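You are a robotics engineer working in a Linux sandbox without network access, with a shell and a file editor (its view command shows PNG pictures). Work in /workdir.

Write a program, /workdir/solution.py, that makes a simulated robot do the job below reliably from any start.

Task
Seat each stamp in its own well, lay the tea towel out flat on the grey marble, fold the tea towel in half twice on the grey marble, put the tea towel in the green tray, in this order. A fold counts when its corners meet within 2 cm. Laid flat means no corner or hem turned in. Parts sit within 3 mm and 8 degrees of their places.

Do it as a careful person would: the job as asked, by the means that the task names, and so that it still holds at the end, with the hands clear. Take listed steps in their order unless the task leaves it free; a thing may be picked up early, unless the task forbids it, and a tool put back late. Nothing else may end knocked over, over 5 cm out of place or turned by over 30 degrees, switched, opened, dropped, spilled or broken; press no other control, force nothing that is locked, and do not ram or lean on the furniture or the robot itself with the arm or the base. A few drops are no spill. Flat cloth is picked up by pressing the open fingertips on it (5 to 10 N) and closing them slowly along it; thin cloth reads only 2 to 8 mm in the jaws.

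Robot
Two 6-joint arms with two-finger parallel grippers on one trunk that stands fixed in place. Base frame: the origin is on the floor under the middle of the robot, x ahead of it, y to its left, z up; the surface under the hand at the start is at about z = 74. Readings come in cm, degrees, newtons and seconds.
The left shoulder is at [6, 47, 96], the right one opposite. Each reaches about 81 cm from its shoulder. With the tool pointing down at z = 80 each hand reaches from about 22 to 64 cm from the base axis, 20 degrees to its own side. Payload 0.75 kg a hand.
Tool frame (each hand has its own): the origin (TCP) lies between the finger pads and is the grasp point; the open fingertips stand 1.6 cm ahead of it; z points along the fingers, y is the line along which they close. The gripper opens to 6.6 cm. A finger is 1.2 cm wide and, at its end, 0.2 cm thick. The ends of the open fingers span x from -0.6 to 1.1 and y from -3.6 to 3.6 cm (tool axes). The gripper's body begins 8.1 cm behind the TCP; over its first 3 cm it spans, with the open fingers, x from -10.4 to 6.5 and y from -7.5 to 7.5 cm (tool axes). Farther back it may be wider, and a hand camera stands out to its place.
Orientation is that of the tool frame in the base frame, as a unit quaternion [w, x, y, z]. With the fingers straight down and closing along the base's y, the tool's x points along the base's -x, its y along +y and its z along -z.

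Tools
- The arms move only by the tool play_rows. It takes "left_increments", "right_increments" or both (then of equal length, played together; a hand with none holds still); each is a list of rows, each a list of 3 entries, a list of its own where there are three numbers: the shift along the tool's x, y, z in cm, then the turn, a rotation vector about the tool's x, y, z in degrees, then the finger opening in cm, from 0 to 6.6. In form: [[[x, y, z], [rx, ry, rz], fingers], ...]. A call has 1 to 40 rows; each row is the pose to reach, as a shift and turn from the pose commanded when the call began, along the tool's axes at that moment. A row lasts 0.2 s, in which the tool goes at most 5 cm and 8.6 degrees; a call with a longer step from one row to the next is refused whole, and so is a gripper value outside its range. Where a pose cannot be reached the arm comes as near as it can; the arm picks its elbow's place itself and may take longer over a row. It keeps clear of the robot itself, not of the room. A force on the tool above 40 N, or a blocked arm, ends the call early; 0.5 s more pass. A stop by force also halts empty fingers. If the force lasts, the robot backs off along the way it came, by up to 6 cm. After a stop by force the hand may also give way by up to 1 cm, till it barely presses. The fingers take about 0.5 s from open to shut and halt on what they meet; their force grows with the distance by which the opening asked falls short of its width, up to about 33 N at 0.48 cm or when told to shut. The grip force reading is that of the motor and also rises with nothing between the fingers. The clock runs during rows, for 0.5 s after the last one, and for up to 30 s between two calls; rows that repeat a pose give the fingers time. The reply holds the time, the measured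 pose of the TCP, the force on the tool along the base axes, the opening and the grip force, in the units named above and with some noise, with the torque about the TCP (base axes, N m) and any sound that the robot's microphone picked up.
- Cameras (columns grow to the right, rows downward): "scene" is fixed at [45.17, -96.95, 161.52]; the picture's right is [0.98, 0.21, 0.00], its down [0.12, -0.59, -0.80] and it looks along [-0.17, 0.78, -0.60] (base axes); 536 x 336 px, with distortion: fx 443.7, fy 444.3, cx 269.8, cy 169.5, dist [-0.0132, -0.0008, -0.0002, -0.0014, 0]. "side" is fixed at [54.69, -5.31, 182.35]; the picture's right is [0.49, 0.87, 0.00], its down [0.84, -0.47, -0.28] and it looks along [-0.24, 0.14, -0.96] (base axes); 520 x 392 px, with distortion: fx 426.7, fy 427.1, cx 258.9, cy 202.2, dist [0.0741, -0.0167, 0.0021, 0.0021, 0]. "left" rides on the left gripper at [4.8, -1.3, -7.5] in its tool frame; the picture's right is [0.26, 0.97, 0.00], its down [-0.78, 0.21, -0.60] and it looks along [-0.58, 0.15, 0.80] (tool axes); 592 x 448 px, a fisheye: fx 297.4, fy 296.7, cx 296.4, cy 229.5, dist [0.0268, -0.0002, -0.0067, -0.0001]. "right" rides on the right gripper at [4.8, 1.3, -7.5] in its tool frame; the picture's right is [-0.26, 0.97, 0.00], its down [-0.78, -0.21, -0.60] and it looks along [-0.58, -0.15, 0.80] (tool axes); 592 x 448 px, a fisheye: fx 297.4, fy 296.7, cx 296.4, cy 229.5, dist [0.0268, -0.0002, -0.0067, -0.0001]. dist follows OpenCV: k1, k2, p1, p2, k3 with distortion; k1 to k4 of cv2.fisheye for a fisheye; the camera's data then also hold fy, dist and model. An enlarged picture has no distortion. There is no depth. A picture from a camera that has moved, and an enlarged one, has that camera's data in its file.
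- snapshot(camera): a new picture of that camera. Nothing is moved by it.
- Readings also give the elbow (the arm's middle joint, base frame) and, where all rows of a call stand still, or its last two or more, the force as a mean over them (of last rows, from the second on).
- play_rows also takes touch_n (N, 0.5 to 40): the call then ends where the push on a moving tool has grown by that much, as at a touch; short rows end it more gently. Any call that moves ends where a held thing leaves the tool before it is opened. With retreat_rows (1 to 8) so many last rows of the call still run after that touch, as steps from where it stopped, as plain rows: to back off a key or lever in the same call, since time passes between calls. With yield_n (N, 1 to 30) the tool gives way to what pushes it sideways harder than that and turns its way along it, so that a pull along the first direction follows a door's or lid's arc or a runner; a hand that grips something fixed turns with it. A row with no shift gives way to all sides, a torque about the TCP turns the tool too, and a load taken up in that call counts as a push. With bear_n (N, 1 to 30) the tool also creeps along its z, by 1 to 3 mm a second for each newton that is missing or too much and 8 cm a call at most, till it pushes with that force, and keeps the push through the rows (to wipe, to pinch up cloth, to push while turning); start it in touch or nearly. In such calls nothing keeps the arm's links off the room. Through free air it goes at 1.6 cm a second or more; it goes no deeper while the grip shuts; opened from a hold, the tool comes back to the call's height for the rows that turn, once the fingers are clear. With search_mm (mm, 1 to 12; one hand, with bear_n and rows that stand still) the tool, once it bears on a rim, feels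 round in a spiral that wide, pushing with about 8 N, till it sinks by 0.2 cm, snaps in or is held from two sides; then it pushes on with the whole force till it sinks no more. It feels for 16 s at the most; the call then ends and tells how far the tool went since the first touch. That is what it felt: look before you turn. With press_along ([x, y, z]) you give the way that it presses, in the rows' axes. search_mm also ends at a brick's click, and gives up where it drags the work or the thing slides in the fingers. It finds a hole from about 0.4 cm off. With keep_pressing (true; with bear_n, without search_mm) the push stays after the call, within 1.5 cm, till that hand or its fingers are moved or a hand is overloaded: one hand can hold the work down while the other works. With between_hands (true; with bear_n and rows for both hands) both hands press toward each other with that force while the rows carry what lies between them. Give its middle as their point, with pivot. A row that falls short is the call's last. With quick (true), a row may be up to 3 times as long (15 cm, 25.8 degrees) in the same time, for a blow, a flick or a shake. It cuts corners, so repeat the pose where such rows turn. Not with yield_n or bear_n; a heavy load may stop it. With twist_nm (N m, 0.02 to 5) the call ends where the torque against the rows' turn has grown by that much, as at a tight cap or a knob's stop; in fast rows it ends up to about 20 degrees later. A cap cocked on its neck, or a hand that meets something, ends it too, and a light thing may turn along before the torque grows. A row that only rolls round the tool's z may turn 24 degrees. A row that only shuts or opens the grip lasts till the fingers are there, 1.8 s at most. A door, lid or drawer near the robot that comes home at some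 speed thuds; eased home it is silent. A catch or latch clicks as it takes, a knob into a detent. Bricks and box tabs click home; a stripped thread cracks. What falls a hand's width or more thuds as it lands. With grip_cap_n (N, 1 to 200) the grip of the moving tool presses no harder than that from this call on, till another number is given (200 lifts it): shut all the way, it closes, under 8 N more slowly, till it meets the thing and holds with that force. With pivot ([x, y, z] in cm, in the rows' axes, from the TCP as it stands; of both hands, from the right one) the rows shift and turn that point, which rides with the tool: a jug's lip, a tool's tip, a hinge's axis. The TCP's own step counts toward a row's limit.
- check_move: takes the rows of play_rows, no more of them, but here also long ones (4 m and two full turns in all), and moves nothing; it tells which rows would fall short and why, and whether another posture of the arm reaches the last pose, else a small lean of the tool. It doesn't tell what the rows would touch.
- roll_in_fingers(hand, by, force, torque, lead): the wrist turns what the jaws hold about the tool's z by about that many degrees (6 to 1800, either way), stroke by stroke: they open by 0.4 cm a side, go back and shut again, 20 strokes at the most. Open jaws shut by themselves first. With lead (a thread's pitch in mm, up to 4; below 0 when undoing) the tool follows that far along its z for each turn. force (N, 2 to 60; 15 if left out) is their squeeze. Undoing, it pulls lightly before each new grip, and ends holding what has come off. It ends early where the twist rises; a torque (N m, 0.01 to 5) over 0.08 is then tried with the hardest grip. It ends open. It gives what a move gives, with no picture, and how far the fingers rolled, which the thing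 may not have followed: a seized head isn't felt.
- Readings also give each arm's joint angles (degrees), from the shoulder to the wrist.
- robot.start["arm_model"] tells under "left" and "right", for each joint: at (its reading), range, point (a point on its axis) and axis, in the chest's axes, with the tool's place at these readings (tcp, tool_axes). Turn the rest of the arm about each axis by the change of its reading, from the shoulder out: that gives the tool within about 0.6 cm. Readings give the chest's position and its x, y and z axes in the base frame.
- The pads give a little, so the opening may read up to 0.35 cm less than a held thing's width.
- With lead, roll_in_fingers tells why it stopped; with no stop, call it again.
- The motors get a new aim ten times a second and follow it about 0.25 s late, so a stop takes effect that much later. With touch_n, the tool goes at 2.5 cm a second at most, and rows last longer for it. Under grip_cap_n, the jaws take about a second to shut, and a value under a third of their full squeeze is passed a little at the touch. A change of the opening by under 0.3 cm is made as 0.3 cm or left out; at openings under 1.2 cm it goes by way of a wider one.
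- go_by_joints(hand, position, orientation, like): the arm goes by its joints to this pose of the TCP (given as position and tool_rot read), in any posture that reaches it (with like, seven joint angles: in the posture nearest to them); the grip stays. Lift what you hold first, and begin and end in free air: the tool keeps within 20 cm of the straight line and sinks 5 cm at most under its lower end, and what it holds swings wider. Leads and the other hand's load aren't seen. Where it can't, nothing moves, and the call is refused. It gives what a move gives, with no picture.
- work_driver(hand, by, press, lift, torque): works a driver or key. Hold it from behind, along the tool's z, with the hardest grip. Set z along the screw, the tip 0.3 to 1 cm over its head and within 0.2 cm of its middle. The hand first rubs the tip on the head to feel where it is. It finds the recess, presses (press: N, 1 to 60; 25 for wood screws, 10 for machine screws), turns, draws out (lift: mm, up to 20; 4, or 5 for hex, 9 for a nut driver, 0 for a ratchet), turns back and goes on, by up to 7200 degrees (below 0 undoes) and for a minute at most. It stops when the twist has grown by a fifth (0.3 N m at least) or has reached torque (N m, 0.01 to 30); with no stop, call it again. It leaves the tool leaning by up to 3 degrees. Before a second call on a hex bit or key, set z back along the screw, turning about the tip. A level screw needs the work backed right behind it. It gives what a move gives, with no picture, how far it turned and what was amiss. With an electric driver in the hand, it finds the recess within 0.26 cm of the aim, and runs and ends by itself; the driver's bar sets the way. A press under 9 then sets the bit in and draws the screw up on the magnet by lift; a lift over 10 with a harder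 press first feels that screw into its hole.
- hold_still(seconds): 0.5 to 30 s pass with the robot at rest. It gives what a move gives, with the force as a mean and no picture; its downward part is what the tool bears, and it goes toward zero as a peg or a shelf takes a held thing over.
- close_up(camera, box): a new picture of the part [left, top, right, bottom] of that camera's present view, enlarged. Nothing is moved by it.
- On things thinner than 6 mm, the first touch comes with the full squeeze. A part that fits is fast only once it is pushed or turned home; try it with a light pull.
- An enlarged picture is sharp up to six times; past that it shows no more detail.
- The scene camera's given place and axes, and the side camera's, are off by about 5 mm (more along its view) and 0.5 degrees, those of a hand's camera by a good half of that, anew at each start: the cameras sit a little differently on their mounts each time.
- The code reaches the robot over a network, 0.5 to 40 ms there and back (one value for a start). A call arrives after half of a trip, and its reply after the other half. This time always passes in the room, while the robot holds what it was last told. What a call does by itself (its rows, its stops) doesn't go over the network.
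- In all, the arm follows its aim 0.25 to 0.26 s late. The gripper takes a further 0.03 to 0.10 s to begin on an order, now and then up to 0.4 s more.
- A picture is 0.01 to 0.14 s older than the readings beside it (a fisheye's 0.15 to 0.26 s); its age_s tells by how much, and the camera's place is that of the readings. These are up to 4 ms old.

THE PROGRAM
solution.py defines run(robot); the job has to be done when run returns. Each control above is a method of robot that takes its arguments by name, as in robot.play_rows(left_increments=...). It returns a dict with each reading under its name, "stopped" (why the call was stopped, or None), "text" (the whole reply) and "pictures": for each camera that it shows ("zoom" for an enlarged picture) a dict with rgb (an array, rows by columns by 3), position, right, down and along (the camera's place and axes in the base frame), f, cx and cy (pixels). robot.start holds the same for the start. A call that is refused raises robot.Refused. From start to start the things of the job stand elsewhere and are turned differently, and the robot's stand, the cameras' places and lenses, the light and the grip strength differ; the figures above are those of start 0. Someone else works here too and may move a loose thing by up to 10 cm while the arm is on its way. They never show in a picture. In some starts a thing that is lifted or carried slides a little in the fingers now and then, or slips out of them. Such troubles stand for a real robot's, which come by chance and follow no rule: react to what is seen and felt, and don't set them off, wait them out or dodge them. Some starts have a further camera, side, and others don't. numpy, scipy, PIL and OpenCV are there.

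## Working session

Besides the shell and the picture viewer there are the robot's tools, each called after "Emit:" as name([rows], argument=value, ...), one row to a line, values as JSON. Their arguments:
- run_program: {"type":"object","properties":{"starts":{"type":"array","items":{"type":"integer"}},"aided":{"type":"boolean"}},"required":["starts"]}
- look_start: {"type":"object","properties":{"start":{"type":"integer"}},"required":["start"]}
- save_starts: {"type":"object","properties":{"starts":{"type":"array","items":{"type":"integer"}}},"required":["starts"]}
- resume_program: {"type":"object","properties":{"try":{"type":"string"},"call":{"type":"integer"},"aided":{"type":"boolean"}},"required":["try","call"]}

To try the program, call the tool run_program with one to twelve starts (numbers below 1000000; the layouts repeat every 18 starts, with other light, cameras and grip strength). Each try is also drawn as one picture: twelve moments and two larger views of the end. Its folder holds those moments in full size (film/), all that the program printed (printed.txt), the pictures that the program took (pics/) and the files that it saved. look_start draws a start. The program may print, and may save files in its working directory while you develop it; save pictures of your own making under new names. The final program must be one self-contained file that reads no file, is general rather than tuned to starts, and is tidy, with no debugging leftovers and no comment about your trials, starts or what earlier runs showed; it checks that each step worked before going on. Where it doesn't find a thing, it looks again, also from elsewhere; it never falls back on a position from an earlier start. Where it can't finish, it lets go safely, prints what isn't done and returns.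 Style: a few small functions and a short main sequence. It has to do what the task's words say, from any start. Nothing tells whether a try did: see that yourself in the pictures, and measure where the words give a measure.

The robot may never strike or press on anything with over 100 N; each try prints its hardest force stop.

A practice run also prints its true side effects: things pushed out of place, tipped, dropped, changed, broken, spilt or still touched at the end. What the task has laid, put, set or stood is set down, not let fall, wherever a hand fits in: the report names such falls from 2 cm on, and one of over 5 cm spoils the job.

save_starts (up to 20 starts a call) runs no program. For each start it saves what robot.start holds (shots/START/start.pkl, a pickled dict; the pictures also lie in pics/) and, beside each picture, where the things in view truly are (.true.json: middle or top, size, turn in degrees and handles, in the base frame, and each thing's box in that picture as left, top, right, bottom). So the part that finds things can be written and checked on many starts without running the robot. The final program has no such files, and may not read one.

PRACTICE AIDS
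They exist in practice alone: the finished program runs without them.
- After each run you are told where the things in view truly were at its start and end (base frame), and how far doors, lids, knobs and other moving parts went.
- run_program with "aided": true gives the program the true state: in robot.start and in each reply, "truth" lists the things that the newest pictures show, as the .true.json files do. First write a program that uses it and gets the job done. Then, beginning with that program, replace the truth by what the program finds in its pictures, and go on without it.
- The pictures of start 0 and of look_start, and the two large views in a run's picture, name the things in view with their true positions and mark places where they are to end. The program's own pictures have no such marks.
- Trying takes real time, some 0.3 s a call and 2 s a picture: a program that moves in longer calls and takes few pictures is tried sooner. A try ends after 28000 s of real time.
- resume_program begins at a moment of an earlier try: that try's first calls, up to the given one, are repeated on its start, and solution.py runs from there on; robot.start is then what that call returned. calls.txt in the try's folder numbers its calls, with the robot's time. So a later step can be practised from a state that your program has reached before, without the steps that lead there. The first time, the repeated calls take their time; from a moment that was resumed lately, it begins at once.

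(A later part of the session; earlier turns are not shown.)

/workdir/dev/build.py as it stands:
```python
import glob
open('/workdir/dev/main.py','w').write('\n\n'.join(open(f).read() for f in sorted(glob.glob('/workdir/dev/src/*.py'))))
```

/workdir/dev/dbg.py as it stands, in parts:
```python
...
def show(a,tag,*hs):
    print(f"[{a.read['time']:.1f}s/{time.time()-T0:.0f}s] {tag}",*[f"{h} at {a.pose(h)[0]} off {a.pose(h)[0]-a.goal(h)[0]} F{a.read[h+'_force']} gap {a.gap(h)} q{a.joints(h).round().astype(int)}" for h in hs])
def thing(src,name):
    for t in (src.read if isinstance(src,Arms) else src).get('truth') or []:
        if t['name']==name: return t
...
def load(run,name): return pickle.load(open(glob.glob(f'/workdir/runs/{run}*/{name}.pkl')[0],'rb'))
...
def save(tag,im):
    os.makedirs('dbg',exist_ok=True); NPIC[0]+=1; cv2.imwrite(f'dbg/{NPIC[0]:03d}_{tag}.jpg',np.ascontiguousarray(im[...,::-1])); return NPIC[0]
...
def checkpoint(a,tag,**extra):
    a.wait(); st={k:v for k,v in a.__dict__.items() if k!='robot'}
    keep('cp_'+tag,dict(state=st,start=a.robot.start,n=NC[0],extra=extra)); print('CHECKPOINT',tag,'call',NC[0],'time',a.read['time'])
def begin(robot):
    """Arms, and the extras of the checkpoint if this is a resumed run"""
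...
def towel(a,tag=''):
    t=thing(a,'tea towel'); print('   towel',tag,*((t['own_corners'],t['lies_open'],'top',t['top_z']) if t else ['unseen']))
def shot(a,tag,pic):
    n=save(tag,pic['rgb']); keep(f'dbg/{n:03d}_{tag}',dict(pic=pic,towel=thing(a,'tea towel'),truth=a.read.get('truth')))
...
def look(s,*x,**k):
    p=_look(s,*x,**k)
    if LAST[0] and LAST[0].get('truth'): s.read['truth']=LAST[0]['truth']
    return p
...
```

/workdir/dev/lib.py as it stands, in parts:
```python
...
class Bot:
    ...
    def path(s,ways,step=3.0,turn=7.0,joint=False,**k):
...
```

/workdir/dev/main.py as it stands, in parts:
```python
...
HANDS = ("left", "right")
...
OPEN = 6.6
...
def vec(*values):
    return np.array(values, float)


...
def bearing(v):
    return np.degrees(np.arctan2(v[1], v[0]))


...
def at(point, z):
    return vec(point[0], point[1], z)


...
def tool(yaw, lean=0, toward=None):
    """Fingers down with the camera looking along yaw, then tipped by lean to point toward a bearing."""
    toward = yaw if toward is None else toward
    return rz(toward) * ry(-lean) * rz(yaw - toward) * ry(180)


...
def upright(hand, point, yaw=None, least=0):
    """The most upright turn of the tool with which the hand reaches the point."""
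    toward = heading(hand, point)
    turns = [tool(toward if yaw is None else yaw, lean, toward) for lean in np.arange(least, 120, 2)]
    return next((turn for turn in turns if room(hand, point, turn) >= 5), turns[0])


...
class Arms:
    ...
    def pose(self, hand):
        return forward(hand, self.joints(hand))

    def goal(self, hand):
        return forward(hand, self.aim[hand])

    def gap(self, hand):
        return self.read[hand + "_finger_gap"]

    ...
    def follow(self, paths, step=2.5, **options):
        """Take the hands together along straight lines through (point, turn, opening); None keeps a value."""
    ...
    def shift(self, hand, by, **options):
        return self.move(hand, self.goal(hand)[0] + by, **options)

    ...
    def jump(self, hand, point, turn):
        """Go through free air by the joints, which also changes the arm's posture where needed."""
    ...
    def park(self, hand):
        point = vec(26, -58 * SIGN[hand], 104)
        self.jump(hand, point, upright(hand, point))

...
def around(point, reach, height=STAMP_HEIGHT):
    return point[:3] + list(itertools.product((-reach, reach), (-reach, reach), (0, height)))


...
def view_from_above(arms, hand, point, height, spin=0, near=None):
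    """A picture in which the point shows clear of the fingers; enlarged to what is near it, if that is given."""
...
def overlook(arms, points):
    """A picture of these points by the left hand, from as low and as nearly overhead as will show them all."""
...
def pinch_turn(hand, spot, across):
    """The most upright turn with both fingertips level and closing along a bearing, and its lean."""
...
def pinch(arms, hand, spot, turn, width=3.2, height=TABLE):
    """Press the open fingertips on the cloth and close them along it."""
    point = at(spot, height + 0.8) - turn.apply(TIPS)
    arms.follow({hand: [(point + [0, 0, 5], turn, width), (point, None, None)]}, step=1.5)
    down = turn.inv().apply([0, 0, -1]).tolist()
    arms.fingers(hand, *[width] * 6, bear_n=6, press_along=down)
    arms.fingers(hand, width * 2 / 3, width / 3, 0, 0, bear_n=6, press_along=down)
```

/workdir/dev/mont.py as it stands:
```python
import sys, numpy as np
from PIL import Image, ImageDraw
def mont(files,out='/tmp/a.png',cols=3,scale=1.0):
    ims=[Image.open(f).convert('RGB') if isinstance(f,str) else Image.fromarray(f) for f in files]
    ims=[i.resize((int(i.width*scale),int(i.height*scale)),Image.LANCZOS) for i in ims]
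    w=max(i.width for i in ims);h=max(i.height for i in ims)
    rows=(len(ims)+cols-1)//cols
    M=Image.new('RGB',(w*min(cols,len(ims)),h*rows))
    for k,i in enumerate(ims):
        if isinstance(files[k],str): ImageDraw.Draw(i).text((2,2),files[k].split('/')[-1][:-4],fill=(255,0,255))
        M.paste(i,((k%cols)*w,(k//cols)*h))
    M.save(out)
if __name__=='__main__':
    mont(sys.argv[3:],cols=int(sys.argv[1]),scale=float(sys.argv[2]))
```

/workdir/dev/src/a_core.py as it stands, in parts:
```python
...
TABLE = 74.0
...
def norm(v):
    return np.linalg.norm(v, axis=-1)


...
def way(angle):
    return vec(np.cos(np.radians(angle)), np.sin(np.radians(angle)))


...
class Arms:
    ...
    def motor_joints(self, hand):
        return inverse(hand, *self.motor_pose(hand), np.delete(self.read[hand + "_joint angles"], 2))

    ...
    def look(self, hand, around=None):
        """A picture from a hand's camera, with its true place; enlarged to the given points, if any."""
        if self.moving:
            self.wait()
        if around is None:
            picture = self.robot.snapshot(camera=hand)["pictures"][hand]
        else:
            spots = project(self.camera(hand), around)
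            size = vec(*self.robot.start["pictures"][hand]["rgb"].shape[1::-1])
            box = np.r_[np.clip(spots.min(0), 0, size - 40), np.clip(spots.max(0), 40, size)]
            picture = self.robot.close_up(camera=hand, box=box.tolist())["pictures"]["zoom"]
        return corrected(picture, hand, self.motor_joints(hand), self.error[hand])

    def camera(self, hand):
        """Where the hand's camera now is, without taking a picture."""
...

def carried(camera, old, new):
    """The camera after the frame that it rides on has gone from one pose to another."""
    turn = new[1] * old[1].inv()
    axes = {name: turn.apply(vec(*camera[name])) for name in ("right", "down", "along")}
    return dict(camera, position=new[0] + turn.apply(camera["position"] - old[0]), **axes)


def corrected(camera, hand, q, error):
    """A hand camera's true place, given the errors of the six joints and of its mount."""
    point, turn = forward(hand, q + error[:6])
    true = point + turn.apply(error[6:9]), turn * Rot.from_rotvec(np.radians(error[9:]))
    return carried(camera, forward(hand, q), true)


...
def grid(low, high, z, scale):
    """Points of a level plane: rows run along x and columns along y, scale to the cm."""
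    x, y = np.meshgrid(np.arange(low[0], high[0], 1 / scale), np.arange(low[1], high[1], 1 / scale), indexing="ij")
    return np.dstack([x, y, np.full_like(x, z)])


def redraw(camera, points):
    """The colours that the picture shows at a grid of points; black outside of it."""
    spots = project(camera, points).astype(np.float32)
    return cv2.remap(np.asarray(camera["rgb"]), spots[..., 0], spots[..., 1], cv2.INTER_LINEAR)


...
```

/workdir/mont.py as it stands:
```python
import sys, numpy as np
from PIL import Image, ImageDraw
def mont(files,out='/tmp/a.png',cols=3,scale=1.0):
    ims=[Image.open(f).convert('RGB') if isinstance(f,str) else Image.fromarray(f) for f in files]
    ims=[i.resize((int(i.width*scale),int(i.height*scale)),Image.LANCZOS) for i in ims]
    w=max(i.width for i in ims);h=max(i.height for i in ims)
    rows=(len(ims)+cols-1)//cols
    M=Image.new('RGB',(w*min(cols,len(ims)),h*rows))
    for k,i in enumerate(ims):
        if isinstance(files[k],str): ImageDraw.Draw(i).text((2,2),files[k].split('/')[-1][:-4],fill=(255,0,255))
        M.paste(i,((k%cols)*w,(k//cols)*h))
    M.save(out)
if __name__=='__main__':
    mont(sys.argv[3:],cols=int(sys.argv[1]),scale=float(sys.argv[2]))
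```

Emit:
save_starts(starts=[120,121,122,123,124,125,126,127,128,129,130,131,132,133,134,135,136,137,138,139])

```text
shots/120: start.pkl, pics/000_scene.true.json, pics/000_right.true.json, pics/000_left.true.json, pics/000_side.true.json
shots/121: start.pkl, pics/000_scene.true.json, pics/000_right.true.json, pics/000_left.true.json, pics/000_side.true.json
shots/122: start.pkl, pics/000_scene.true.json, pics/000_right.true.json, pics/000_left.true.json, pics/000_side.true.json
shots/123: start.pkl, pics/000_scene.true.json, pics/000_right.true.json, pics/000_left.true.json, pics/000_side.true.json
shots/124: start.pkl, pics/000_scene.true.json, pics/000_right.true.json, pics/000_left.true.json, pics/000_side.true.json
shots/125: start.pkl, pics/000_scene.true.json, pics/000_right.true.json, pics/000_left.true.json, pics/000_side.true.json
shots/126: start.pkl, pics/000_scene.true.json, pics/000_right.true.json, pics/000_left.true.json, pics/000_side.true.json
shots/127: start.pkl, pics/000_scene.true.json, pics/000_right.true.json, pics/000_left.true.json, pics/000_side.true.json
shots/128: start.pkl, pics/000_scene.true.json, pics/000_right.true.json, pics/000_left.true.json, pics/000_side.true.json
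shots/129: start.pkl, pics/000_scene.true.json, pics/000_right.true.json, pics/000_left.true.json, pics/000_side.true.json
shots/130: start.pkl, pics/000_scene.true.json, pics/000_right.true.json, pics/000_left.true.json, pics/000_side.true.json
shots/131: start.pkl, pics/000_scene.true.json, pics/000_right.true.json, pics/000_left.true.json, pics/000_side.true.json
shots/132: start.pkl, pics/000_scene.true.json, pics/000_right.true.json, pics/000_left.true.json, pics/000_side.true.json
shots/133: start.pkl, pics/000_scene.true.json, pics/000_right.true.json, pics/000_left.true.json, pics/000_side.true.json
shots/134: start.pkl, pics/000_scene.true.json, pics/000_right.true.json, pics/000_left.true.json, pics/000_side.true.json
shots/135: start.pkl, pics/000_scene.true.json, pics/000_right.true.json, pics/000_left.true.json, pics/000_side.true.json
shots/136: start.pkl, pics/000_scene.true.json, pics/000_right.true.json, pics/000_left.true.json, pics/000_side.true.json
shots/137: start.pkl, pics/000_scene.true.json, pics/000_right.true.json, pics/000_left.true.json, pics/000_side.true.json
shots/138: start.pkl, pics/000_scene.true.json, pics/000_right.true.json, pics/000_left.true.json, pics/000_side.true.json
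shots/139: start.pkl, pics/000_scene.true.json, pics/000_right.true.json, pics/000_left.true.json, pics/000_side.true.json
```

Emit:
save_starts(starts=[140,141,142,143,144,145,146,147,148,149,150,151,152,153,154,155,156,157,158,159])

```text
shots/140: start.pkl, pics/000_scene.true.json, pics/000_right.true.json, pics/000_left.true.json, pics/000_side.true.json
shots/141: start.pkl, pics/000_scene.true.json, pics/000_right.true.json, pics/000_left.true.json, pics/000_side.true.json
shots/142: start.pkl, pics/000_scene.true.json, pics/000_right.true.json, pics/000_left.true.json, pics/000_side.true.json
shots/143: start.pkl, pics/000_scene.true.json, pics/000_right.true.json, pics/000_left.true.json, pics/000_side.true.json
shots/144: start.pkl, pics/000_scene.true.json, pics/000_right.true.json, pics/000_left.true.json, pics/000_side.true.json
shots/145: start.pkl, pics/000_scene.true.json, pics/000_right.true.json, pics/000_left.true.json, pics/000_side.true.json
shots/146: start.pkl, pics/000_scene.true.json, pics/000_right.true.json, pics/000_left.true.json, pics/000_side.true.json
shots/147: start.pkl, pics/000_scene.true.json, pics/000_right.true.json, pics/000_left.true.json, pics/000_side.true.json
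shots/148: start.pkl, pics/000_scene.true.json, pics/000_right.true.json, pics/000_left.true.json, pics/000_side.true.json
shots/149: start.pkl, pics/000_scene.true.json, pics/000_right.true.json, pics/000_left.true.json, pics/000_side.true.json
shots/150: start.pkl, pics/000_scene.true.json, pics/000_right.true.json, pics/000_left.true.json, pics/000_side.true.json
shots/151: start.pkl, pics/000_scene.true.json, pics/000_right.true.json, pics/000_left.true.json, pics/000_side.true.json
shots/152: start.pkl, pics/000_scene.true.json, pics/000_right.true.json, pics/000_left.true.json, pics/000_side.true.json
shots/153: start.pkl, pics/000_scene.true.json, pics/000_right.true.json, pics/000_left.true.json, pics/000_side.true.json
shots/154: start.pkl, pics/000_scene.true.json, pics/000_right.true.json, pics/000_left.true.json, pics/000_side.true.json
shots/155: start.pkl, pics/000_scene.true.json, pics/000_right.true.json, pics/000_left.true.json, pics/000_side.true.json
shots/156: start.pkl, pics/000_scene.true.json, pics/000_right.true.json, pics/000_left.true.json, pics/000_side.true.json
shots/157: start.pkl, pics/000_scene.true.json, pics/000_right.true.json, pics/000_left.true.json, pics/000_side.true.json
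shots/158: start.pkl, pics/000_scene.true.json, pics/000_right.true.json, pics/000_left.true.json, pics/000_side.true.json
shots/159: start.pkl, pics/000_scene.true.json, pics/000_right.true.json, pics/000_left.true.json, pics/000_side.true.json
```

```bash
cd /workdir; python3 - <<'E'
import pickle,numpy as np,cv2,sys
sys.path.insert(0,'dev'); from mont import mont
rows=[]
for s in list(range(18))+list(range(100,160)):
    S=pickle.load(open(f'shots/{s}/start.pkl','rb'))
    for k,v in S['pictures'].items():
        im=v['rgb']; g=im.mean(2).astype(np.float32); c=g[40:-40,100:-100]
        rows.append((s,k,np.median(c),(im.min(2)>250).mean(),cv2.Laplacian(cv2.GaussianBlur(c,(0,0),1),cv2.CV_32F).std()/np.median(c),np.median(np.abs(c-cv2.medianBlur(c,3))),im))
for i,n in ((2,'median'),(3,'sat'),(4,'sharp')):
    r=sorted(rows,key=lambda r:r[i]); print(n,[(x[0],x[1],round(float(x[i]),3)) for x in r[:6]+r[-5:]])
H=[r for r in rows if r[1] in('left','right')]
mont([r[6] for r in H],cols=18,scale=0.15)
E
```

```text
median [(9, 'left', 17.333), (5, 'scene', 74.0), (148, 'side', 86.0), (150, 'scene', 88.0), (17, 'scene', 89.0), (124, 'scene', 89.0), (106, 'right', 204.333), (134, 'right', 207.0), (123, 'right', 210.333), (150, 'right', 210.333), (120, 'right', 213.0)]
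sat [(0, 'left', 0.0), (1, 'right', 0.0), (2, 'left', 0.0), (3, 'side', 0.0), (5, 'scene', 0.0), (5, 'right', 0.0), (132, 'right', 0.155), (124, 'side', 0.158), (121, 'right', 0.167), (150, 'right', 0.175), (120, 'right', 0.267)]
sharp [(120, 'right', 0.022), (133, 'right', 0.022), (6, 'left', 0.022), (144, 'right', 0.023), (133, 'left', 0.023), (102, 'left', 0.024), (151, 'scene', 0.077), (105, 'scene', 0.078), (131, 'scene', 0.078), (117, 'scene', 0.082), (150, 'scene', 0.084)]
```

View /tmp/a.png

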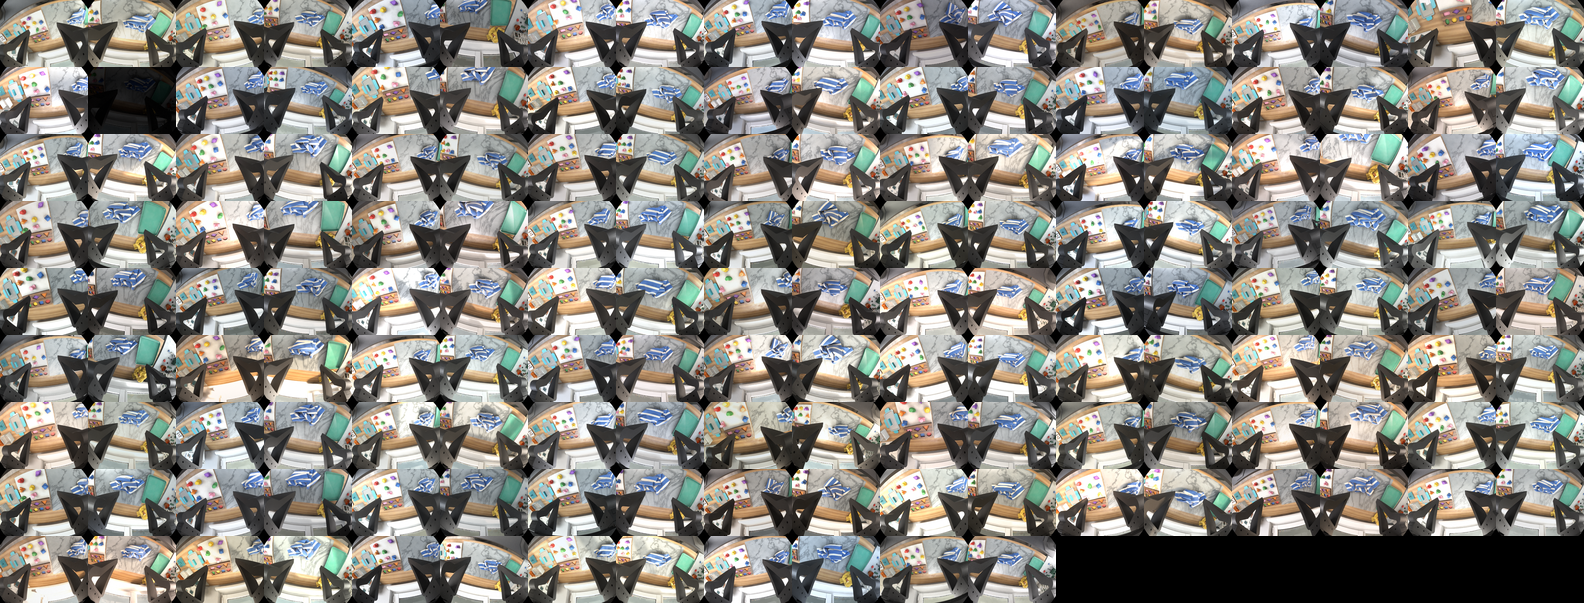

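```bash
cd /workdir; python3 - <<'E'
s=open('dev/src/a_core.py').read()
s=s.replace('''        return corrected(picture, hand, self.motor_joints(hand), self.error[hand])

    def camera''','''        return corrected(dict(picture, rgb=brightened(picture["rgb"])), hand, self.motor_joints(hand), self.error[hand])

    def camera''')
s=s.replace('''def carried(camera''','''def brightened(rgb):
    """The picture as it is, or smoothed and scaled up if the camera gave it far too little light."""
    level = np.percentile(rgb, 75)
    return rgb if level > 70 else np.uint8(np.minimum(cv2.GaussianBlur(np.float32(rgb), (0, 0), 1) * 160 / max(level, 1), 255))


def carried(camera''')
open('dev/src/a_core.py','w').write(s)
E
cat > dev/src/d_clothsee.py <<'E'
# ---------------------------------------------------------------- seeing the towel

LENGTH, WIDTH, BLUE_STRIPE, WHITE_STRIPE = 44.0, 28.0, 3.2, 1.2
SCALE = 6


def disc(radius):
    return cv2.getStructuringElement(cv2.MORPH_ELLIPSE, (2 * round(radius * SCALE) + 1,) * 2)


def largest(mask):
    parts, count = ndimage.label(mask)
    return parts == 1 + np.argmax(np.bincount(parts.ravel(), minlength=2)[1:])


class Towel:
    """The towel as a picture shows it on the worktop, between two corners of a box."""

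    def __init__(self, picture, low, high):
        self.points = grid(low, high, TABLE + 0.1, SCALE)
        self.rgb = cv2.GaussianBlur(redraw(picture, self.points), (0, 0), 0.7)
        level = np.log(self.rgb + np.float32(8))
        tint = np.minimum(level[..., 2] - level[..., 0], 3 * (level[..., 2] - level[..., 1]))
        grey = np.abs(tint) < 0.25
        tint -= np.median(tint[grey & (self.rgb.min(2) > 40)])
        blue = ndimage.binary_opening((tint > 0.25) & (level[..., 1] > level[..., 0]) & (self.rgb.max(2) > 25), disc(0.3))
        self.shape = ndimage.binary_fill_holes(largest(cv2.morphologyEx(np.uint8(blue), cv2.MORPH_CLOSE, disc(1.5))))
        self.blue = blue & self.shape
        self.tint = tint

    def corners(self):
        """Score, place and the ways along the long and the short side, for what looks most like its corners."""
        u, v = np.meshgrid(np.arange(-2.9, 7, 0.4), np.arange(-1.9, 4, 0.4), indexing="ij")
        inside = (u > 0) & (v > 0)
        stripe = inside & (u % (BLUE_STRIPE + WHITE_STRIPE) < BLUE_STRIPE)
        weights = np.exp(-np.hypot(u, v) / 4)
        weights = np.select([stripe, inside], [weights / weights[stripe].sum(), -0.3 * weights / weights[inside & ~stripe].sum()],
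                            -1.5 * weights / weights[~inside].sum())
        edge = max(cv2.findContours(np.uint8(self.shape), cv2.RETR_EXTERNAL, cv2.CHAIN_APPROX_NONE)[0], key=len)[::2, 0, ::-1]
        blue, tried = np.pad(np.float32(self.blue), 9 * SCALE), []
        for angle, side in itertools.product(range(0, 360, 6), (90, -90)):
            offsets = SCALE * (u.reshape(-1, 1) * way(angle) + v.reshape(-1, 1) * way(angle + side) + 9)
            rows, columns = np.moveaxis(edge[:, None] + np.int32(np.round(offsets)), 2, 0)
            tried.append((blue[rows, columns] @ weights.ravel(), angle, side))
        scores, places, found = np.array([t[0] for t in tried]), self.points[edge[:, 0], edge[:, 1], :2], []
        while scores.max() > 0 and len(found) < 8:
            turn, spot = np.unravel_index(scores.argmax(), scores.shape)
            found.append((scores.max(), places[spot], way(tried[turn][1]), way(sum(tried[turn][1:]))))
            scores[:, norm(places - places[spot]) < 5] = 0
        return found
E
sed -i '/^LENGTH, WIDTH = 44.0, 28.0$/d' dev/src/e_cloth.py
python3 dev/build.py
cat >> dev/dbg.py <<'E'
def draw_towel(T,C=None,true=None):
    im=T.rgb.copy(); px=lambda p:tuple(np.int32((np.asarray(p)[:2]-T.points[0,0,:2])[::-1]*SCALE).tolist())
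    cv2.drawContours(im,cv2.findContours(np.uint8(T.shape),cv2.RETR_EXTERNAL,cv2.CHAIN_APPROX_NONE)[0],-1,(255,255,0),1)
    for s,c,l,w in C or []:
        if s<0.45: continue
        cv2.line(im,px(c),px(c+5*l),(255,0,0),2); cv2.line(im,px(c),px(c+2.5*w),(0,255,0),2); cv2.putText(im,'%d'%(100*s),px(c-2*l-2*w),0,0.45,(0,0,0),1,cv2.LINE_AA)
    for i,c in enumerate([] if true is None else true): cv2.circle(im,px(c),3,(255,0,255),-1)
    return im
E
cat > dev/h4.py <<'E'
import sys; sys.path.insert(0,'/workdir/dev')
from dbg import *
from mont import mont
ims=[]
for k in ('heap','tip'):
  for s in (0,2,5,8,9,13):
    d=pickle.load(open(glob.glob(f'runs/022_start{s}/dbg/*_{k}.pkl')[0],'rb')); p=dict(d['pic'],rgb=brightened(d['pic']['rgb']))
    C=np.array(d['towel']['own_corners']); c=np.array(d['towel']['centre']) if k=='heap' else C[2]+[4,4,0]
    t0=time.time(); T=Towel(p,c-[16,20,0],c+[16,20,0]); F=T.corners(); print(s,k,round(time.time()-t0,2),np.percentile(T.tint[T.blue],[5,50,95]),np.percentile(T.tint[~T.shape&(T.rgb.min(2)>40)],[50,99,99.9]))
    ims.append(draw_towel(T,F,C))
mont(ims,cols=6,scale=1.1)
E
python3 dev/h4.py
```

```text
0 heap 0.4 [0.31 0.71 0.88] [-0.04  0.19  0.31]
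2 heap 0.27 [0.33 0.68 0.75] [0.   0.16 0.43]
5 heap 0.18 [0.29 0.62 0.73] [0.   0.24 0.48]
8 heap 0.32 [0.31 0.73 0.87] [-0.01  0.2   0.4 ]
9 heap 0.25 [0.37 1.23 1.52] [-0.    0.18  0.66]
13 heap 0.16 [0.33 0.72 0.83] [-0.    0.2   0.44]
0 tip 0.21 [0.35 0.8  0.92] [-0.03  0.13  0.43]
2 tip 0.21 [0.35 0.65 0.78] [-0.    0.1   0.26]
5 tip 0.17 [0.32 0.62 0.78] [-0.    0.7   0.88]
8 tip 0.2 [0.31 0.75 0.9 ] [-0.02  0.21  0.35]
9 tip 0.16 [0.34 0.65 0.81] [-0.25  0.12  0.6 ]
13 tip 0.21 [0.32 0.65 0.81] [-0.    0.13  0.28]
```

View /tmp/a.png

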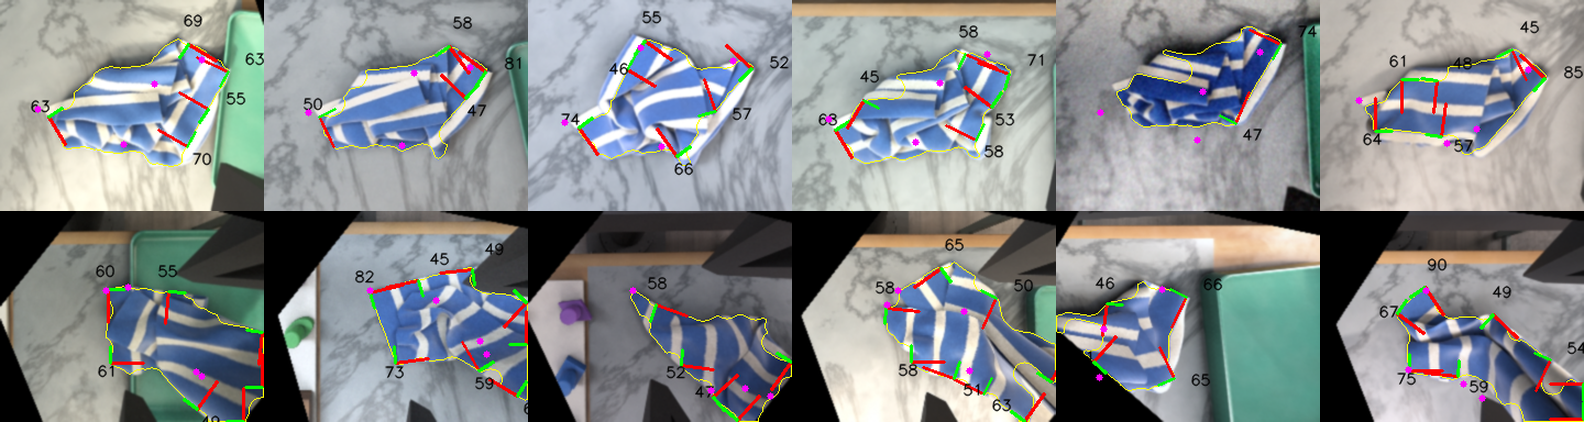

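```bash
cd /workdir; cat >> dev/dbg.py <<'E'
def tray(a,tag=''):
    t=thing(a,'green tray'); print('   tray',tag,t and {k:v for k,v in t.items() if k not in('name','box','size')})
E
cat > solution.py <<'E'
import sys; sys.path.insert(0,'/workdir/dev')
from dbg import *
def run(robot):
    a,cp=begin(robot); h='left'
    c=vec(38,36,75)
    for p,yaw,lean in ((vec(27,35,84),0,25),(vec(37,36,92),0,0),(vec(39,45,86),-90,10)):
        a.jump(h,p,tool(yaw,lean)); shot(a,'rim',a.look(h,around(c,8,2)))
    spot=vec(34.5,34)
    turn,lean=pinch_turn(h,spot,0)
    a.jump(h,at(spot,86),turn)
    pinch(a,h,spot,turn); show(a,'pinched',h); tray(a)
    for k in range(6):
        a.shift(h,vec(0,0,3 if k<4 else 8),step=1.5); show(a,'up',h); towel(a); tray(a)
        if k%2: a.robot.close_up(camera='side',box=[200,130,400,280])
E
```

```text
(no output)
```

Emit:
resume_program(try="022_start0", call=43, aided=true)

```text
start 0: the program ran to its end; ended at 80 s after 22 calls; force stops 0; side effects: tea towel is still touched; picture: runs/026_start0/film.png
truly, at the start (base frame, cm): round biscuit stamp middle [28.8, -30.0, 77.2], turned -2.0 degrees; square biscuit stamp middle [34.5, -14.3, 77.2], turned -65.0 degrees; six-sided biscuit stamp middle [33.1, -20.7, 77.2], turned -178.0 degrees; oval biscuit stamp middle [40.5, -20.7, 77.2], turned -116.0 degrees; three-sided biscuit stamp middle [35.0, -29.0, 77.2], turned -125.0 degrees; diamond biscuit stamp middle [27.0, -23.3, 77.2], turned 98.0 degrees; oblong biscuit stamp middle [41.7, -14.4, 77.2], turned 112.0 degrees; tea towel middle [40.2, 24.0, 75.6], its own corners [[40.7, 9.8, 74.1], [46.1, 22.7, 74.1], [33.3, 34.6, 74.1], [37.0, 27.4, 76.8]], 24% lying open; grey marble top [41.0, 15.0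, 74.0], turned -90.0 degrees; towel tray top [39.8, 46.5, 74.4], turned -97.0 degrees; drying board middle [40.5, -21.5, 74.5], turned -90.0 degrees; stamp holder middle [50.8, -21.5, 75.8], turned -90.0 degrees; skinning box front clip middle [37.0, -35.1, 74.6], turned to 0.0 degrees (shut 0.0, open 90.0); green tray middle [39.8, 46.5, 75.1], turned -97.0 degrees
truly, at the end (base frame, cm): round biscuit stamp middle [28.8, -30.0, 77.2], turned -2.0 degrees; square biscuit stamp middle [34.5, -14.3, 77.2], turned -65.0 degrees; six-sided biscuit stamp middle [33.1, -20.7, 77.2], turned -178.0 degrees; oval biscuit stamp middle [40.5, -20.7, 77.2], turned -116.0 degrees; three-sided biscuit stamp middle [35.0, -29.0, 77.2], turned -125.0 degrees; diamond biscuit stamp middle [27.0, -23.3, 77.2], turned 98.0 degrees; oblong biscuit stamp middle [41.7, -14.4, 77.2], turned 112.0 degrees; tea towel middle [36.0, 28.7, 83.0], its own corners [[41.1, 14.1, 74.1], [38.3, 37.9, 76.5], [33.6, 35.4, 100.8], [34.6, 25.4, 74.1]], 18% lying open; grey marble top [41.0, 15.0, 74.0], turned -90.0 degrees; towel tray top [39.8, 46.5, 74.4], turned -97.0 degrees; grid middle [30.5, -64.0, 76.4], turned -90.0 degrees; green tray middle [39.8, 46.5, 75.1], turned -97.0 degrees; skinning box back clip middle [37.0, -49.8, 74.6], turned to 0.0 degrees (shut 0.0, open 90.0); skinning box right clip middle [26.7, -42.5, 74.6], turned to 0.0 degrees (shut 0.0, open 90.0); skinning box middle [46.0, -64.0, 77.5], turned -90.0 degrees; skinning box lid middle [37.0, -42.5, 75.7], turned -180.0 degrees
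truly, parts that move: skinning box front clip turns from 0 (shut) to 90 (open) degrees: 0 at the start, 0 to 0 on the way, 0 at the end; skinning box back clip turns from 0 (shut) to 90 (open) degrees: 0 at the start, 0 to 0 on the way, 0 at the end; skinning box right clip turns from 0 (shut) to 90 (open) degrees: 0 at the start, 0 to 0 on the way, 0 at the end
```

```bash
cd /workdir; cut -c1-170 runs/026_start0/log.txt | grep -v "^   tray"; grep "tray" runs/026_start0/log.txt | uniq; python3 dev/mont.py 3 0.8 runs/026_start0/dbg/*.jpg $(ls runs/026_start0/pics/*zoom.png | tail -3)
```

```text
resumed /workdir/runs/022_start0/cp_heap.pkl
[73.0s/118s] pinched left at [34.6  33.74 75.88] off [0. 0. 0.] F[1.4, 0.1, 11.5] gap 0.35 q[ 25  21 129   0  30 -65]
[74.0s/123s] up left at [34.58 33.71 78.71] off [-0.02 -0.03 -0.17] F[-2.5, 0.1, -8.1] gap 0.26 q[ 25  16 129   0  35 -65]
   towel  [[40.7, 9.8, 74.1], [46.1, 22.7, 74.1], [33.7, 35.3, 75.8], [36.3, 27.6, 76.5]] 0.23 top 79.1
[74.9s/127s] up left at [34.54 33.75 81.79] off [-0.06  0.01 -0.09] F[-1.3, -0.3, -8.3] gap 0.26 q[ 25  11 128   0  41 -65]
   towel  [[40.7, 9.9, 74.1], [46.1, 22.7, 74.1], [33.7, 35.4, 78.9], [36.1, 27.7, 78.1]] 0.22 top 82.2
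[75.9s/131s] up left at [34.59 33.74 84.79] off [-0.01 -0.   -0.08] F[-0.1, 1.2, -7.9] gap 0.26 q[ 25   7 126   0  47 -65]
   towel  [[40.7, 9.9, 74.1], [46.1, 22.9, 74.1], [33.7, 35.5, 81.9], [36.3, 27.4, 79.6]] 0.22 top 85.0
[76.8s/134s] up left at [34.56 33.71 87.7 ] off [-0.04 -0.03 -0.18] F[0.6, 0.0, -8.1] gap 0.26 q[ 25   3 124   0  53 -65]
   towel  [[40.3, 10.8, 74.1], [45.6, 24.2, 74.1], [33.7, 35.5, 84.8], [36.5, 27.4, 81.4]] 0.2 top 87.9
[78.6s/142s] up left at [34.55 33.66 95.64] off [-0.05 -0.08 -0.24] F[0.5, 0.1, -8.1] gap 0.26 q[ 25  -5 116   0  68 -65]
   towel  [[40.7, 11.3, 74.1], [44.9, 25.7, 74.1], [33.6, 35.4, 92.8], [34.6, 20.0, 75.9]] 0.2 top 95.3
[80.3s/151s] up left at [ 34.55  33.71 103.69] off [-0.05 -0.03 -0.19] F[1.2, -1.9, -7.0] gap 0.26 q[ 25  -8 104   0  84 -65]
   towel  [[41.1, 14.1, 74.1], [38.3, 37.9, 76.5], [33.6, 35.4, 100.8], [34.6, 25.4, 74.1]] 0.18 top 103.4
   tray  {'centre': [39.8, 46.5, 75.1], 'yaw': -97.0, 'tilt': 0, 'foot_top_z': [74.0, 76.2]}
```

View /tmp/a.png

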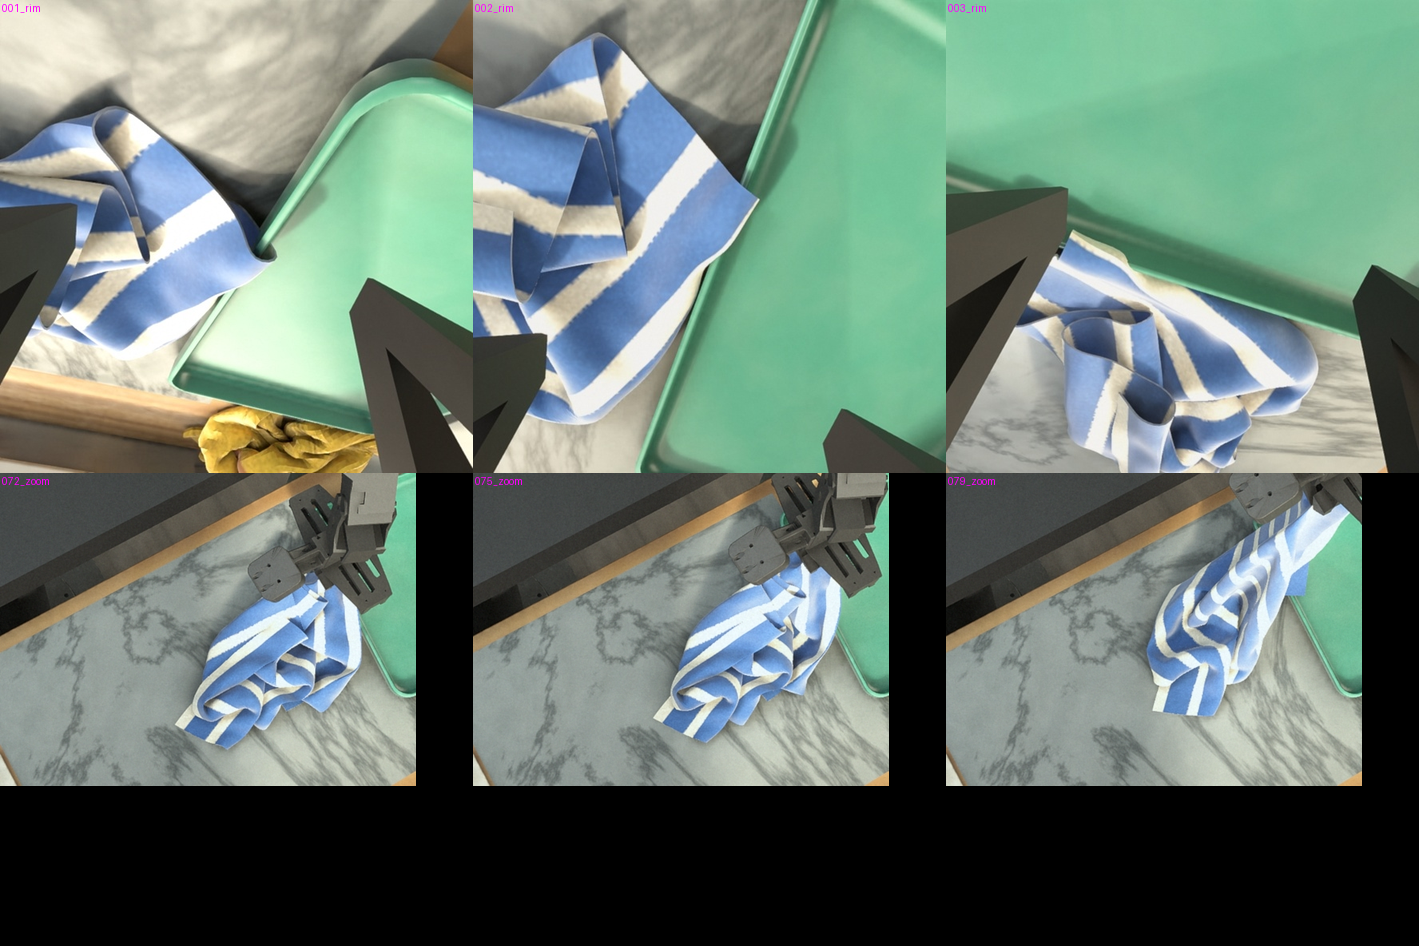

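```bash
cd /workdir
cat > solution.py <<'E'
import sys; sys.path.insert(0,'/workdir/dev')
from dbg import *
def run(robot):
    a,cp=begin(robot); yc=cp['yc']; h='right'
    c=corners(a)[2]
    T=Towel(view_from_above(a,h,c,92,0,around(c,10,1)),c-9,c+9); F=T.corners(); save('T',draw_towel(T,F,corners(a)))
    s,p,l,w=F[0]
    spot=p+1.7*l+0.8*w; turn,lean=pinch_turn(h,spot,bearing(w)); print(F[0],lean)
    pinch(a,h,spot,turn); show(a,'pinched',h)
    a.shift(h,vec(0,0,5),step=1.5); show(a,'up',h)
    def P(h,p,yaw=None): 
        return (p,upright(h,p,yaw),None)
    x=27
    a.follow({'left':[P('left',vec(x,yc+18,110),-60)],'right':[P('right',vec(x,yc-20,110),60)]},step=2); show(a,'both','left','right'); towel(a)
    for span in np.arange(40,54,1.5):
        a.follow({'left':[P('left',vec(x,yc-20+span,110),-60)]}); 
        print(span,'true',norm(a.pose('left')[0]-a.pose('right')[0]).round(2),[(a.pose(h)[0]-a.goal(h)[0]) for h in HANDS],[a.gap(h) for h in HANDS],a.read['left_force'],a.read['right_force'])
        if span-norm(a.pose('left')[0]-a.pose('right')[0])>2: break
    towel(a); a.robot.snapshot(camera='scene')
    a.follow({'left':[P('left',vec(22,yc+26,104),-60),P('left',vec(44,yc+20,78),-60),P('left',vec(45,yc+20,76.6),-60)],'right':[P('right',vec(22,yc-21,104),60),P('right',vec(47,yc-22,78),60),P('right',vec(48,yc-22,76.6),60)]},step=2)
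    show(a,'laid','left','right'); towel(a)
    a.follow({h:[(None,None,3),(a.goal(h)[0]+[0,0,8],None,None),(None,None,OPEN)] for h in HANDS},step=2)
    a.park('right')
    area=np.array([[x,yc+y,74] for x in (21,61) for y in (-26,0,26)],float)
    pic=overlook(a,area); shot(a,'diag',pic); towel(a)
    T=Towel(pic,area[0]-2,area[-1]+2); F=T.corners(); save('T',draw_towel(T,F,corners(a))); print(F)
    checkpoint(a,'diag',yc=yc)
E
```

```text
(no output)
```

Emit:
resume_program(try="022_start2", call=60, aided=true)

```text
start 2: the program ran to its end; ended at 129 s after 26 calls; force stops 0; side effects: none; picture: runs/027_start2/film.png
truly, at the start (base frame, cm): round biscuit stamp middle [28.0, -18.7, 77.2], turned -90.0 degrees; square biscuit stamp middle [40.8, -17.9, 77.2], turned -83.0 degrees; six-sided biscuit stamp middle [29.8, -11.9, 77.2], turned -71.0 degrees; oval biscuit stamp middle [35.8, -2.7, 77.2], turned -148.0 degrees; three-sided biscuit stamp middle [35.0, -19.1, 77.2], turned -125.0 degrees; diamond biscuit stamp middle [28.0, -4.3, 77.2], turned -120.0 degrees; oblong biscuit stamp middle [41.3, -6.9, 77.2], turned -108.0 degrees; tea towel middle [37.9, 28.4, 75.8], its own corners [[39.0, 15.1, 74.1], [43.9, 29.3, 74.1], [32.1, 39.6, 74.1], [32.9, 31.1, 76.6]], 20% lying open; grey marble top [41.0, 25.0, 74.0], turned -90.0 degrees; towel tray top [39.6, 56.6, 74.4], turned -78.0 degrees; drying board middle [40.5, -11.5, 74.5], turned -90.0 degrees; stamp holder middle [50.8, -11.5, 75.8], turned -90.0 degrees; skinning box front clip middle [37.0, -25.1, 74.6], turned to 0.0 degrees (shut 0.0, open 90.0); skinning box lid middle [37.0, -32.5, 75.7], turned -180.0 degrees; skinning box right clip middle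 [26.7, -32.5, 74.6], turned to 0.0 degrees (shut 0.0, open 90.0); green tray middle [39.6, 56.6, 75.1], turned -78.0 degrees
truly, at the end (base frame, cm): round biscuit stamp middle [28.0, -18.7, 77.2], turned -90.0 degrees; square biscuit stamp middle [40.8, -17.9, 77.2], turned -83.0 degrees; six-sided biscuit stamp middle [29.8, -11.9, 77.2], turned -71.0 degrees; oval biscuit stamp middle [35.8, -2.7, 77.2], turned -148.0 degrees; three-sided biscuit stamp middle [35.0, -19.1, 77.2], turned -125.0 degrees; diamond biscuit stamp middle [28.0, -4.3, 77.2], turned -120.0 degrees; oblong biscuit stamp middle [41.3, -6.9, 77.2], turned -108.0 degrees; tea towel middle [37.9, 25.8, 74.8], its own corners [[45.3, 44.6, 74.6], [30.2, 17.3, 74.1], [47.1, 2.1, 74.4], [32.4, 30.0, 74.1]], 33% lying open; grey marble top [41.0, 25.0, 74.0], turned -90.0 degrees; towel tray top [39.6, 56.6, 74.4], turned -78.0 degrees; grid middle [30.5, -54.0, 76.4], turned -90.0 degrees; tray middle [32.0, -74.5, 74.8], turned -90.0 degrees; skinning box middle [46.0, -54.0, 77.5], turned -90.0 degrees; skinning box back clip middle [37.0, -39.9, 74.6], turned to 0.0 degrees (shut 0.0, open 90.0); skinning box right clip middle [26.7, -32.5, 74.6], turned to 0.0 degrees (shut 0.0, open 90.0); skinning box lid middle [37.0, -32.5, 75.7], turned -180.0 degrees
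truly, parts that move: skinning box front clip turns from 0 (shut) to 90 (open) degrees: 0 at the start, 0 to 0 on the way, 0 at the end; skinning box right clip turns from 0 (shut) to 90 (open) degrees: 0 at the start, 0 to 0 on the way, 0 at the end; skinning box back clip turns from 0 (shut) to 90 (open) degrees: 0 at the start, 0 to 0 on the way, 0 at the end
```

```bash
cd /workdir; cut -c1-260 runs/027_start2/log.txt | head -28; python3 dev/mont.py 3 0.9 $(ls runs/027_start2/pics/*scene.png | tail -1) runs/027_start2/dbg/00[23]*.jpg
```

```text
resumed /workdir/runs/022_start2/cp_trail.pkl
(np.float64(0.8066343876282602), array([31.3 ,  7.67]), array([-0.21,  0.98]), array([0.98, 0.21])) 12
[100.5s/187s] pinched right at [32.17  9.52 75.9 ] off [0. 0. 0.] F[1.1, 2.2, 10.7] gap 0.33 q[ 63  65  40   8  65 -42]
[102.1s/193s] up right at [32.06  9.41 80.84] off [-0.11 -0.11 -0.07] F[-0.3, 0.7, -6.9] gap 0.3 q[ 63  61  40   8  70 -41]
[105.6s/210s] both left at [ 26.84  42.86 109.78] off [-0.16 -0.14 -0.22] F[8.2, -2.4, 4.6] gap 0.26 q[ 11 -27 109   0  98 -49] right at [ 26.85   5.19 109.79] off [-0.15  0.19 -0.21] F[-7.6, -19.3, -10.7] gap 0.3 q[68 37 28  0 97  8]
   towel  [[26.8, 41.8, 108.5], [32.7, 14.0, 81.9], [26.1, 4.4, 107.9], [28.7, 22.9, 95.5]] 0.26 top 109.1
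40.0 true 39.76 [array([-0.2 , -0.05, -0.24]), array([-0.15,  0.19, -0.18])] [0.26, 0.3] [7.6, -1.7, 5.1] [-7.2, -19.6, -11.0]
41.5 true 41.12 [array([-0.25, -0.19, -0.18]), array([-0.16,  0.19, -0.17])] [0.26, 0.3] [7.9, -1.8, 3.8] [-6.7, -18.2, -9.1]
43.0 true 42.55 [array([-0.24, -0.25, -0.16]), array([-0.16,  0.2 , -0.17])] [0.26, 0.3] [-4.7, -1.5, -4.4] [-5.2, -17.1, -9.4]
44.5 true 44.06 [array([-0.12, -0.24, -0.29]), array([-0.16,  0.2 , -0.16])] [0.26, 0.3] [-5.0, -2.1, -3.8] [-6.9, -16.3, -9.3]
46.0 true 45.58 [array([-0.14, -0.21, -0.28]), array([-0.17,  0.21, -0.16])] [0.26, 0.3] [-6.1, -1.4, -6.8] [-4.8, -14.8, -7.7]
47.5 true 47.08 [array([-0.22, -0.21, -0.25]), array([-0.17,  0.21, -0.16])] [0.26, 0.3] [-6.5, -2.7, -6.4] [-4.8, -14.0, -7.3]
49.0 true 48.74 [array([-0.16, -0.04, -0.23]), array([-0.17,  0.22, -0.16])] [0.26, 0.3] [-6.7, -3.2, -6.8] [-4.6, -12.9, -6.1]
50.5 true 50.14 [array([-0.15, -0.13, -0.26]), array([-0.19,  0.23, -0.16])] [0.26, 0.3] [-7.1, -4.4, -5.5] [-5.3, -12.6, -5.5]
52.0 true 51.59 [array([-0.18, -0.16, -0.26]), array([-0.24,  0.25, -0.18])] [0.26, 0.3] [-6.1, -4.7, -5.0] [-4.7, -11.9, -5.2]
53.5 true 53.04 [array([-0.2 , -0.19, -0.26]), array([-0.28,  0.27, -0.18])] [0.26, 0.3] [-6.6, -5.8, -5.7] [-5.6, -10.6, -5.4]
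   towel  [[26.7, 57.2, 108.5], [28.1, 24.3, 86.1], [26.1, 4.8, 107.5], [27.8, 35.3, 95.9]] 0.17 top 109.2
[118.9s/252s] laid left at [44.85 45.   76.66] off [-0.15 -0.    0.06] F[-8.6, -0.3, 3.7] gap 0.26 q[  3  28 111   0  40 -57] right at [47.58  2.84 76.4 ] off [-0.42 -0.16 -0.2 ] F[-13.8, -13.8, 5.9] gap 0.3 q[ 50  64  42   0  54 -10]
   towel  [[44.7, 44.1, 75.7], [30.3, 17.3, 74.1], [47.1, 2.2, 74.0], [32.4, 30.0, 74.1]] 0.33 top 78.0
   towel  [[45.3, 44.6, 74.6], [30.2, 17.3, 74.1], [47.1, 2.1, 74.4], [32.4, 30.0, 74.1]] 0.33 top 77.8
[(np.float64(0.6630528843055943), array([27.17, 15.83]), array([0.67, 0.74]), array([ 0.74, -0.67])), (np.float64(0.582880850121841), array([45.17,  3.83]), array([-0.91,  0.41]), array([0.41, 0.91])), (np.float64(0.5625959813033505), array([40.83, 20.83]), ar
CHECKPOINT diag call 86 time 129.0
```

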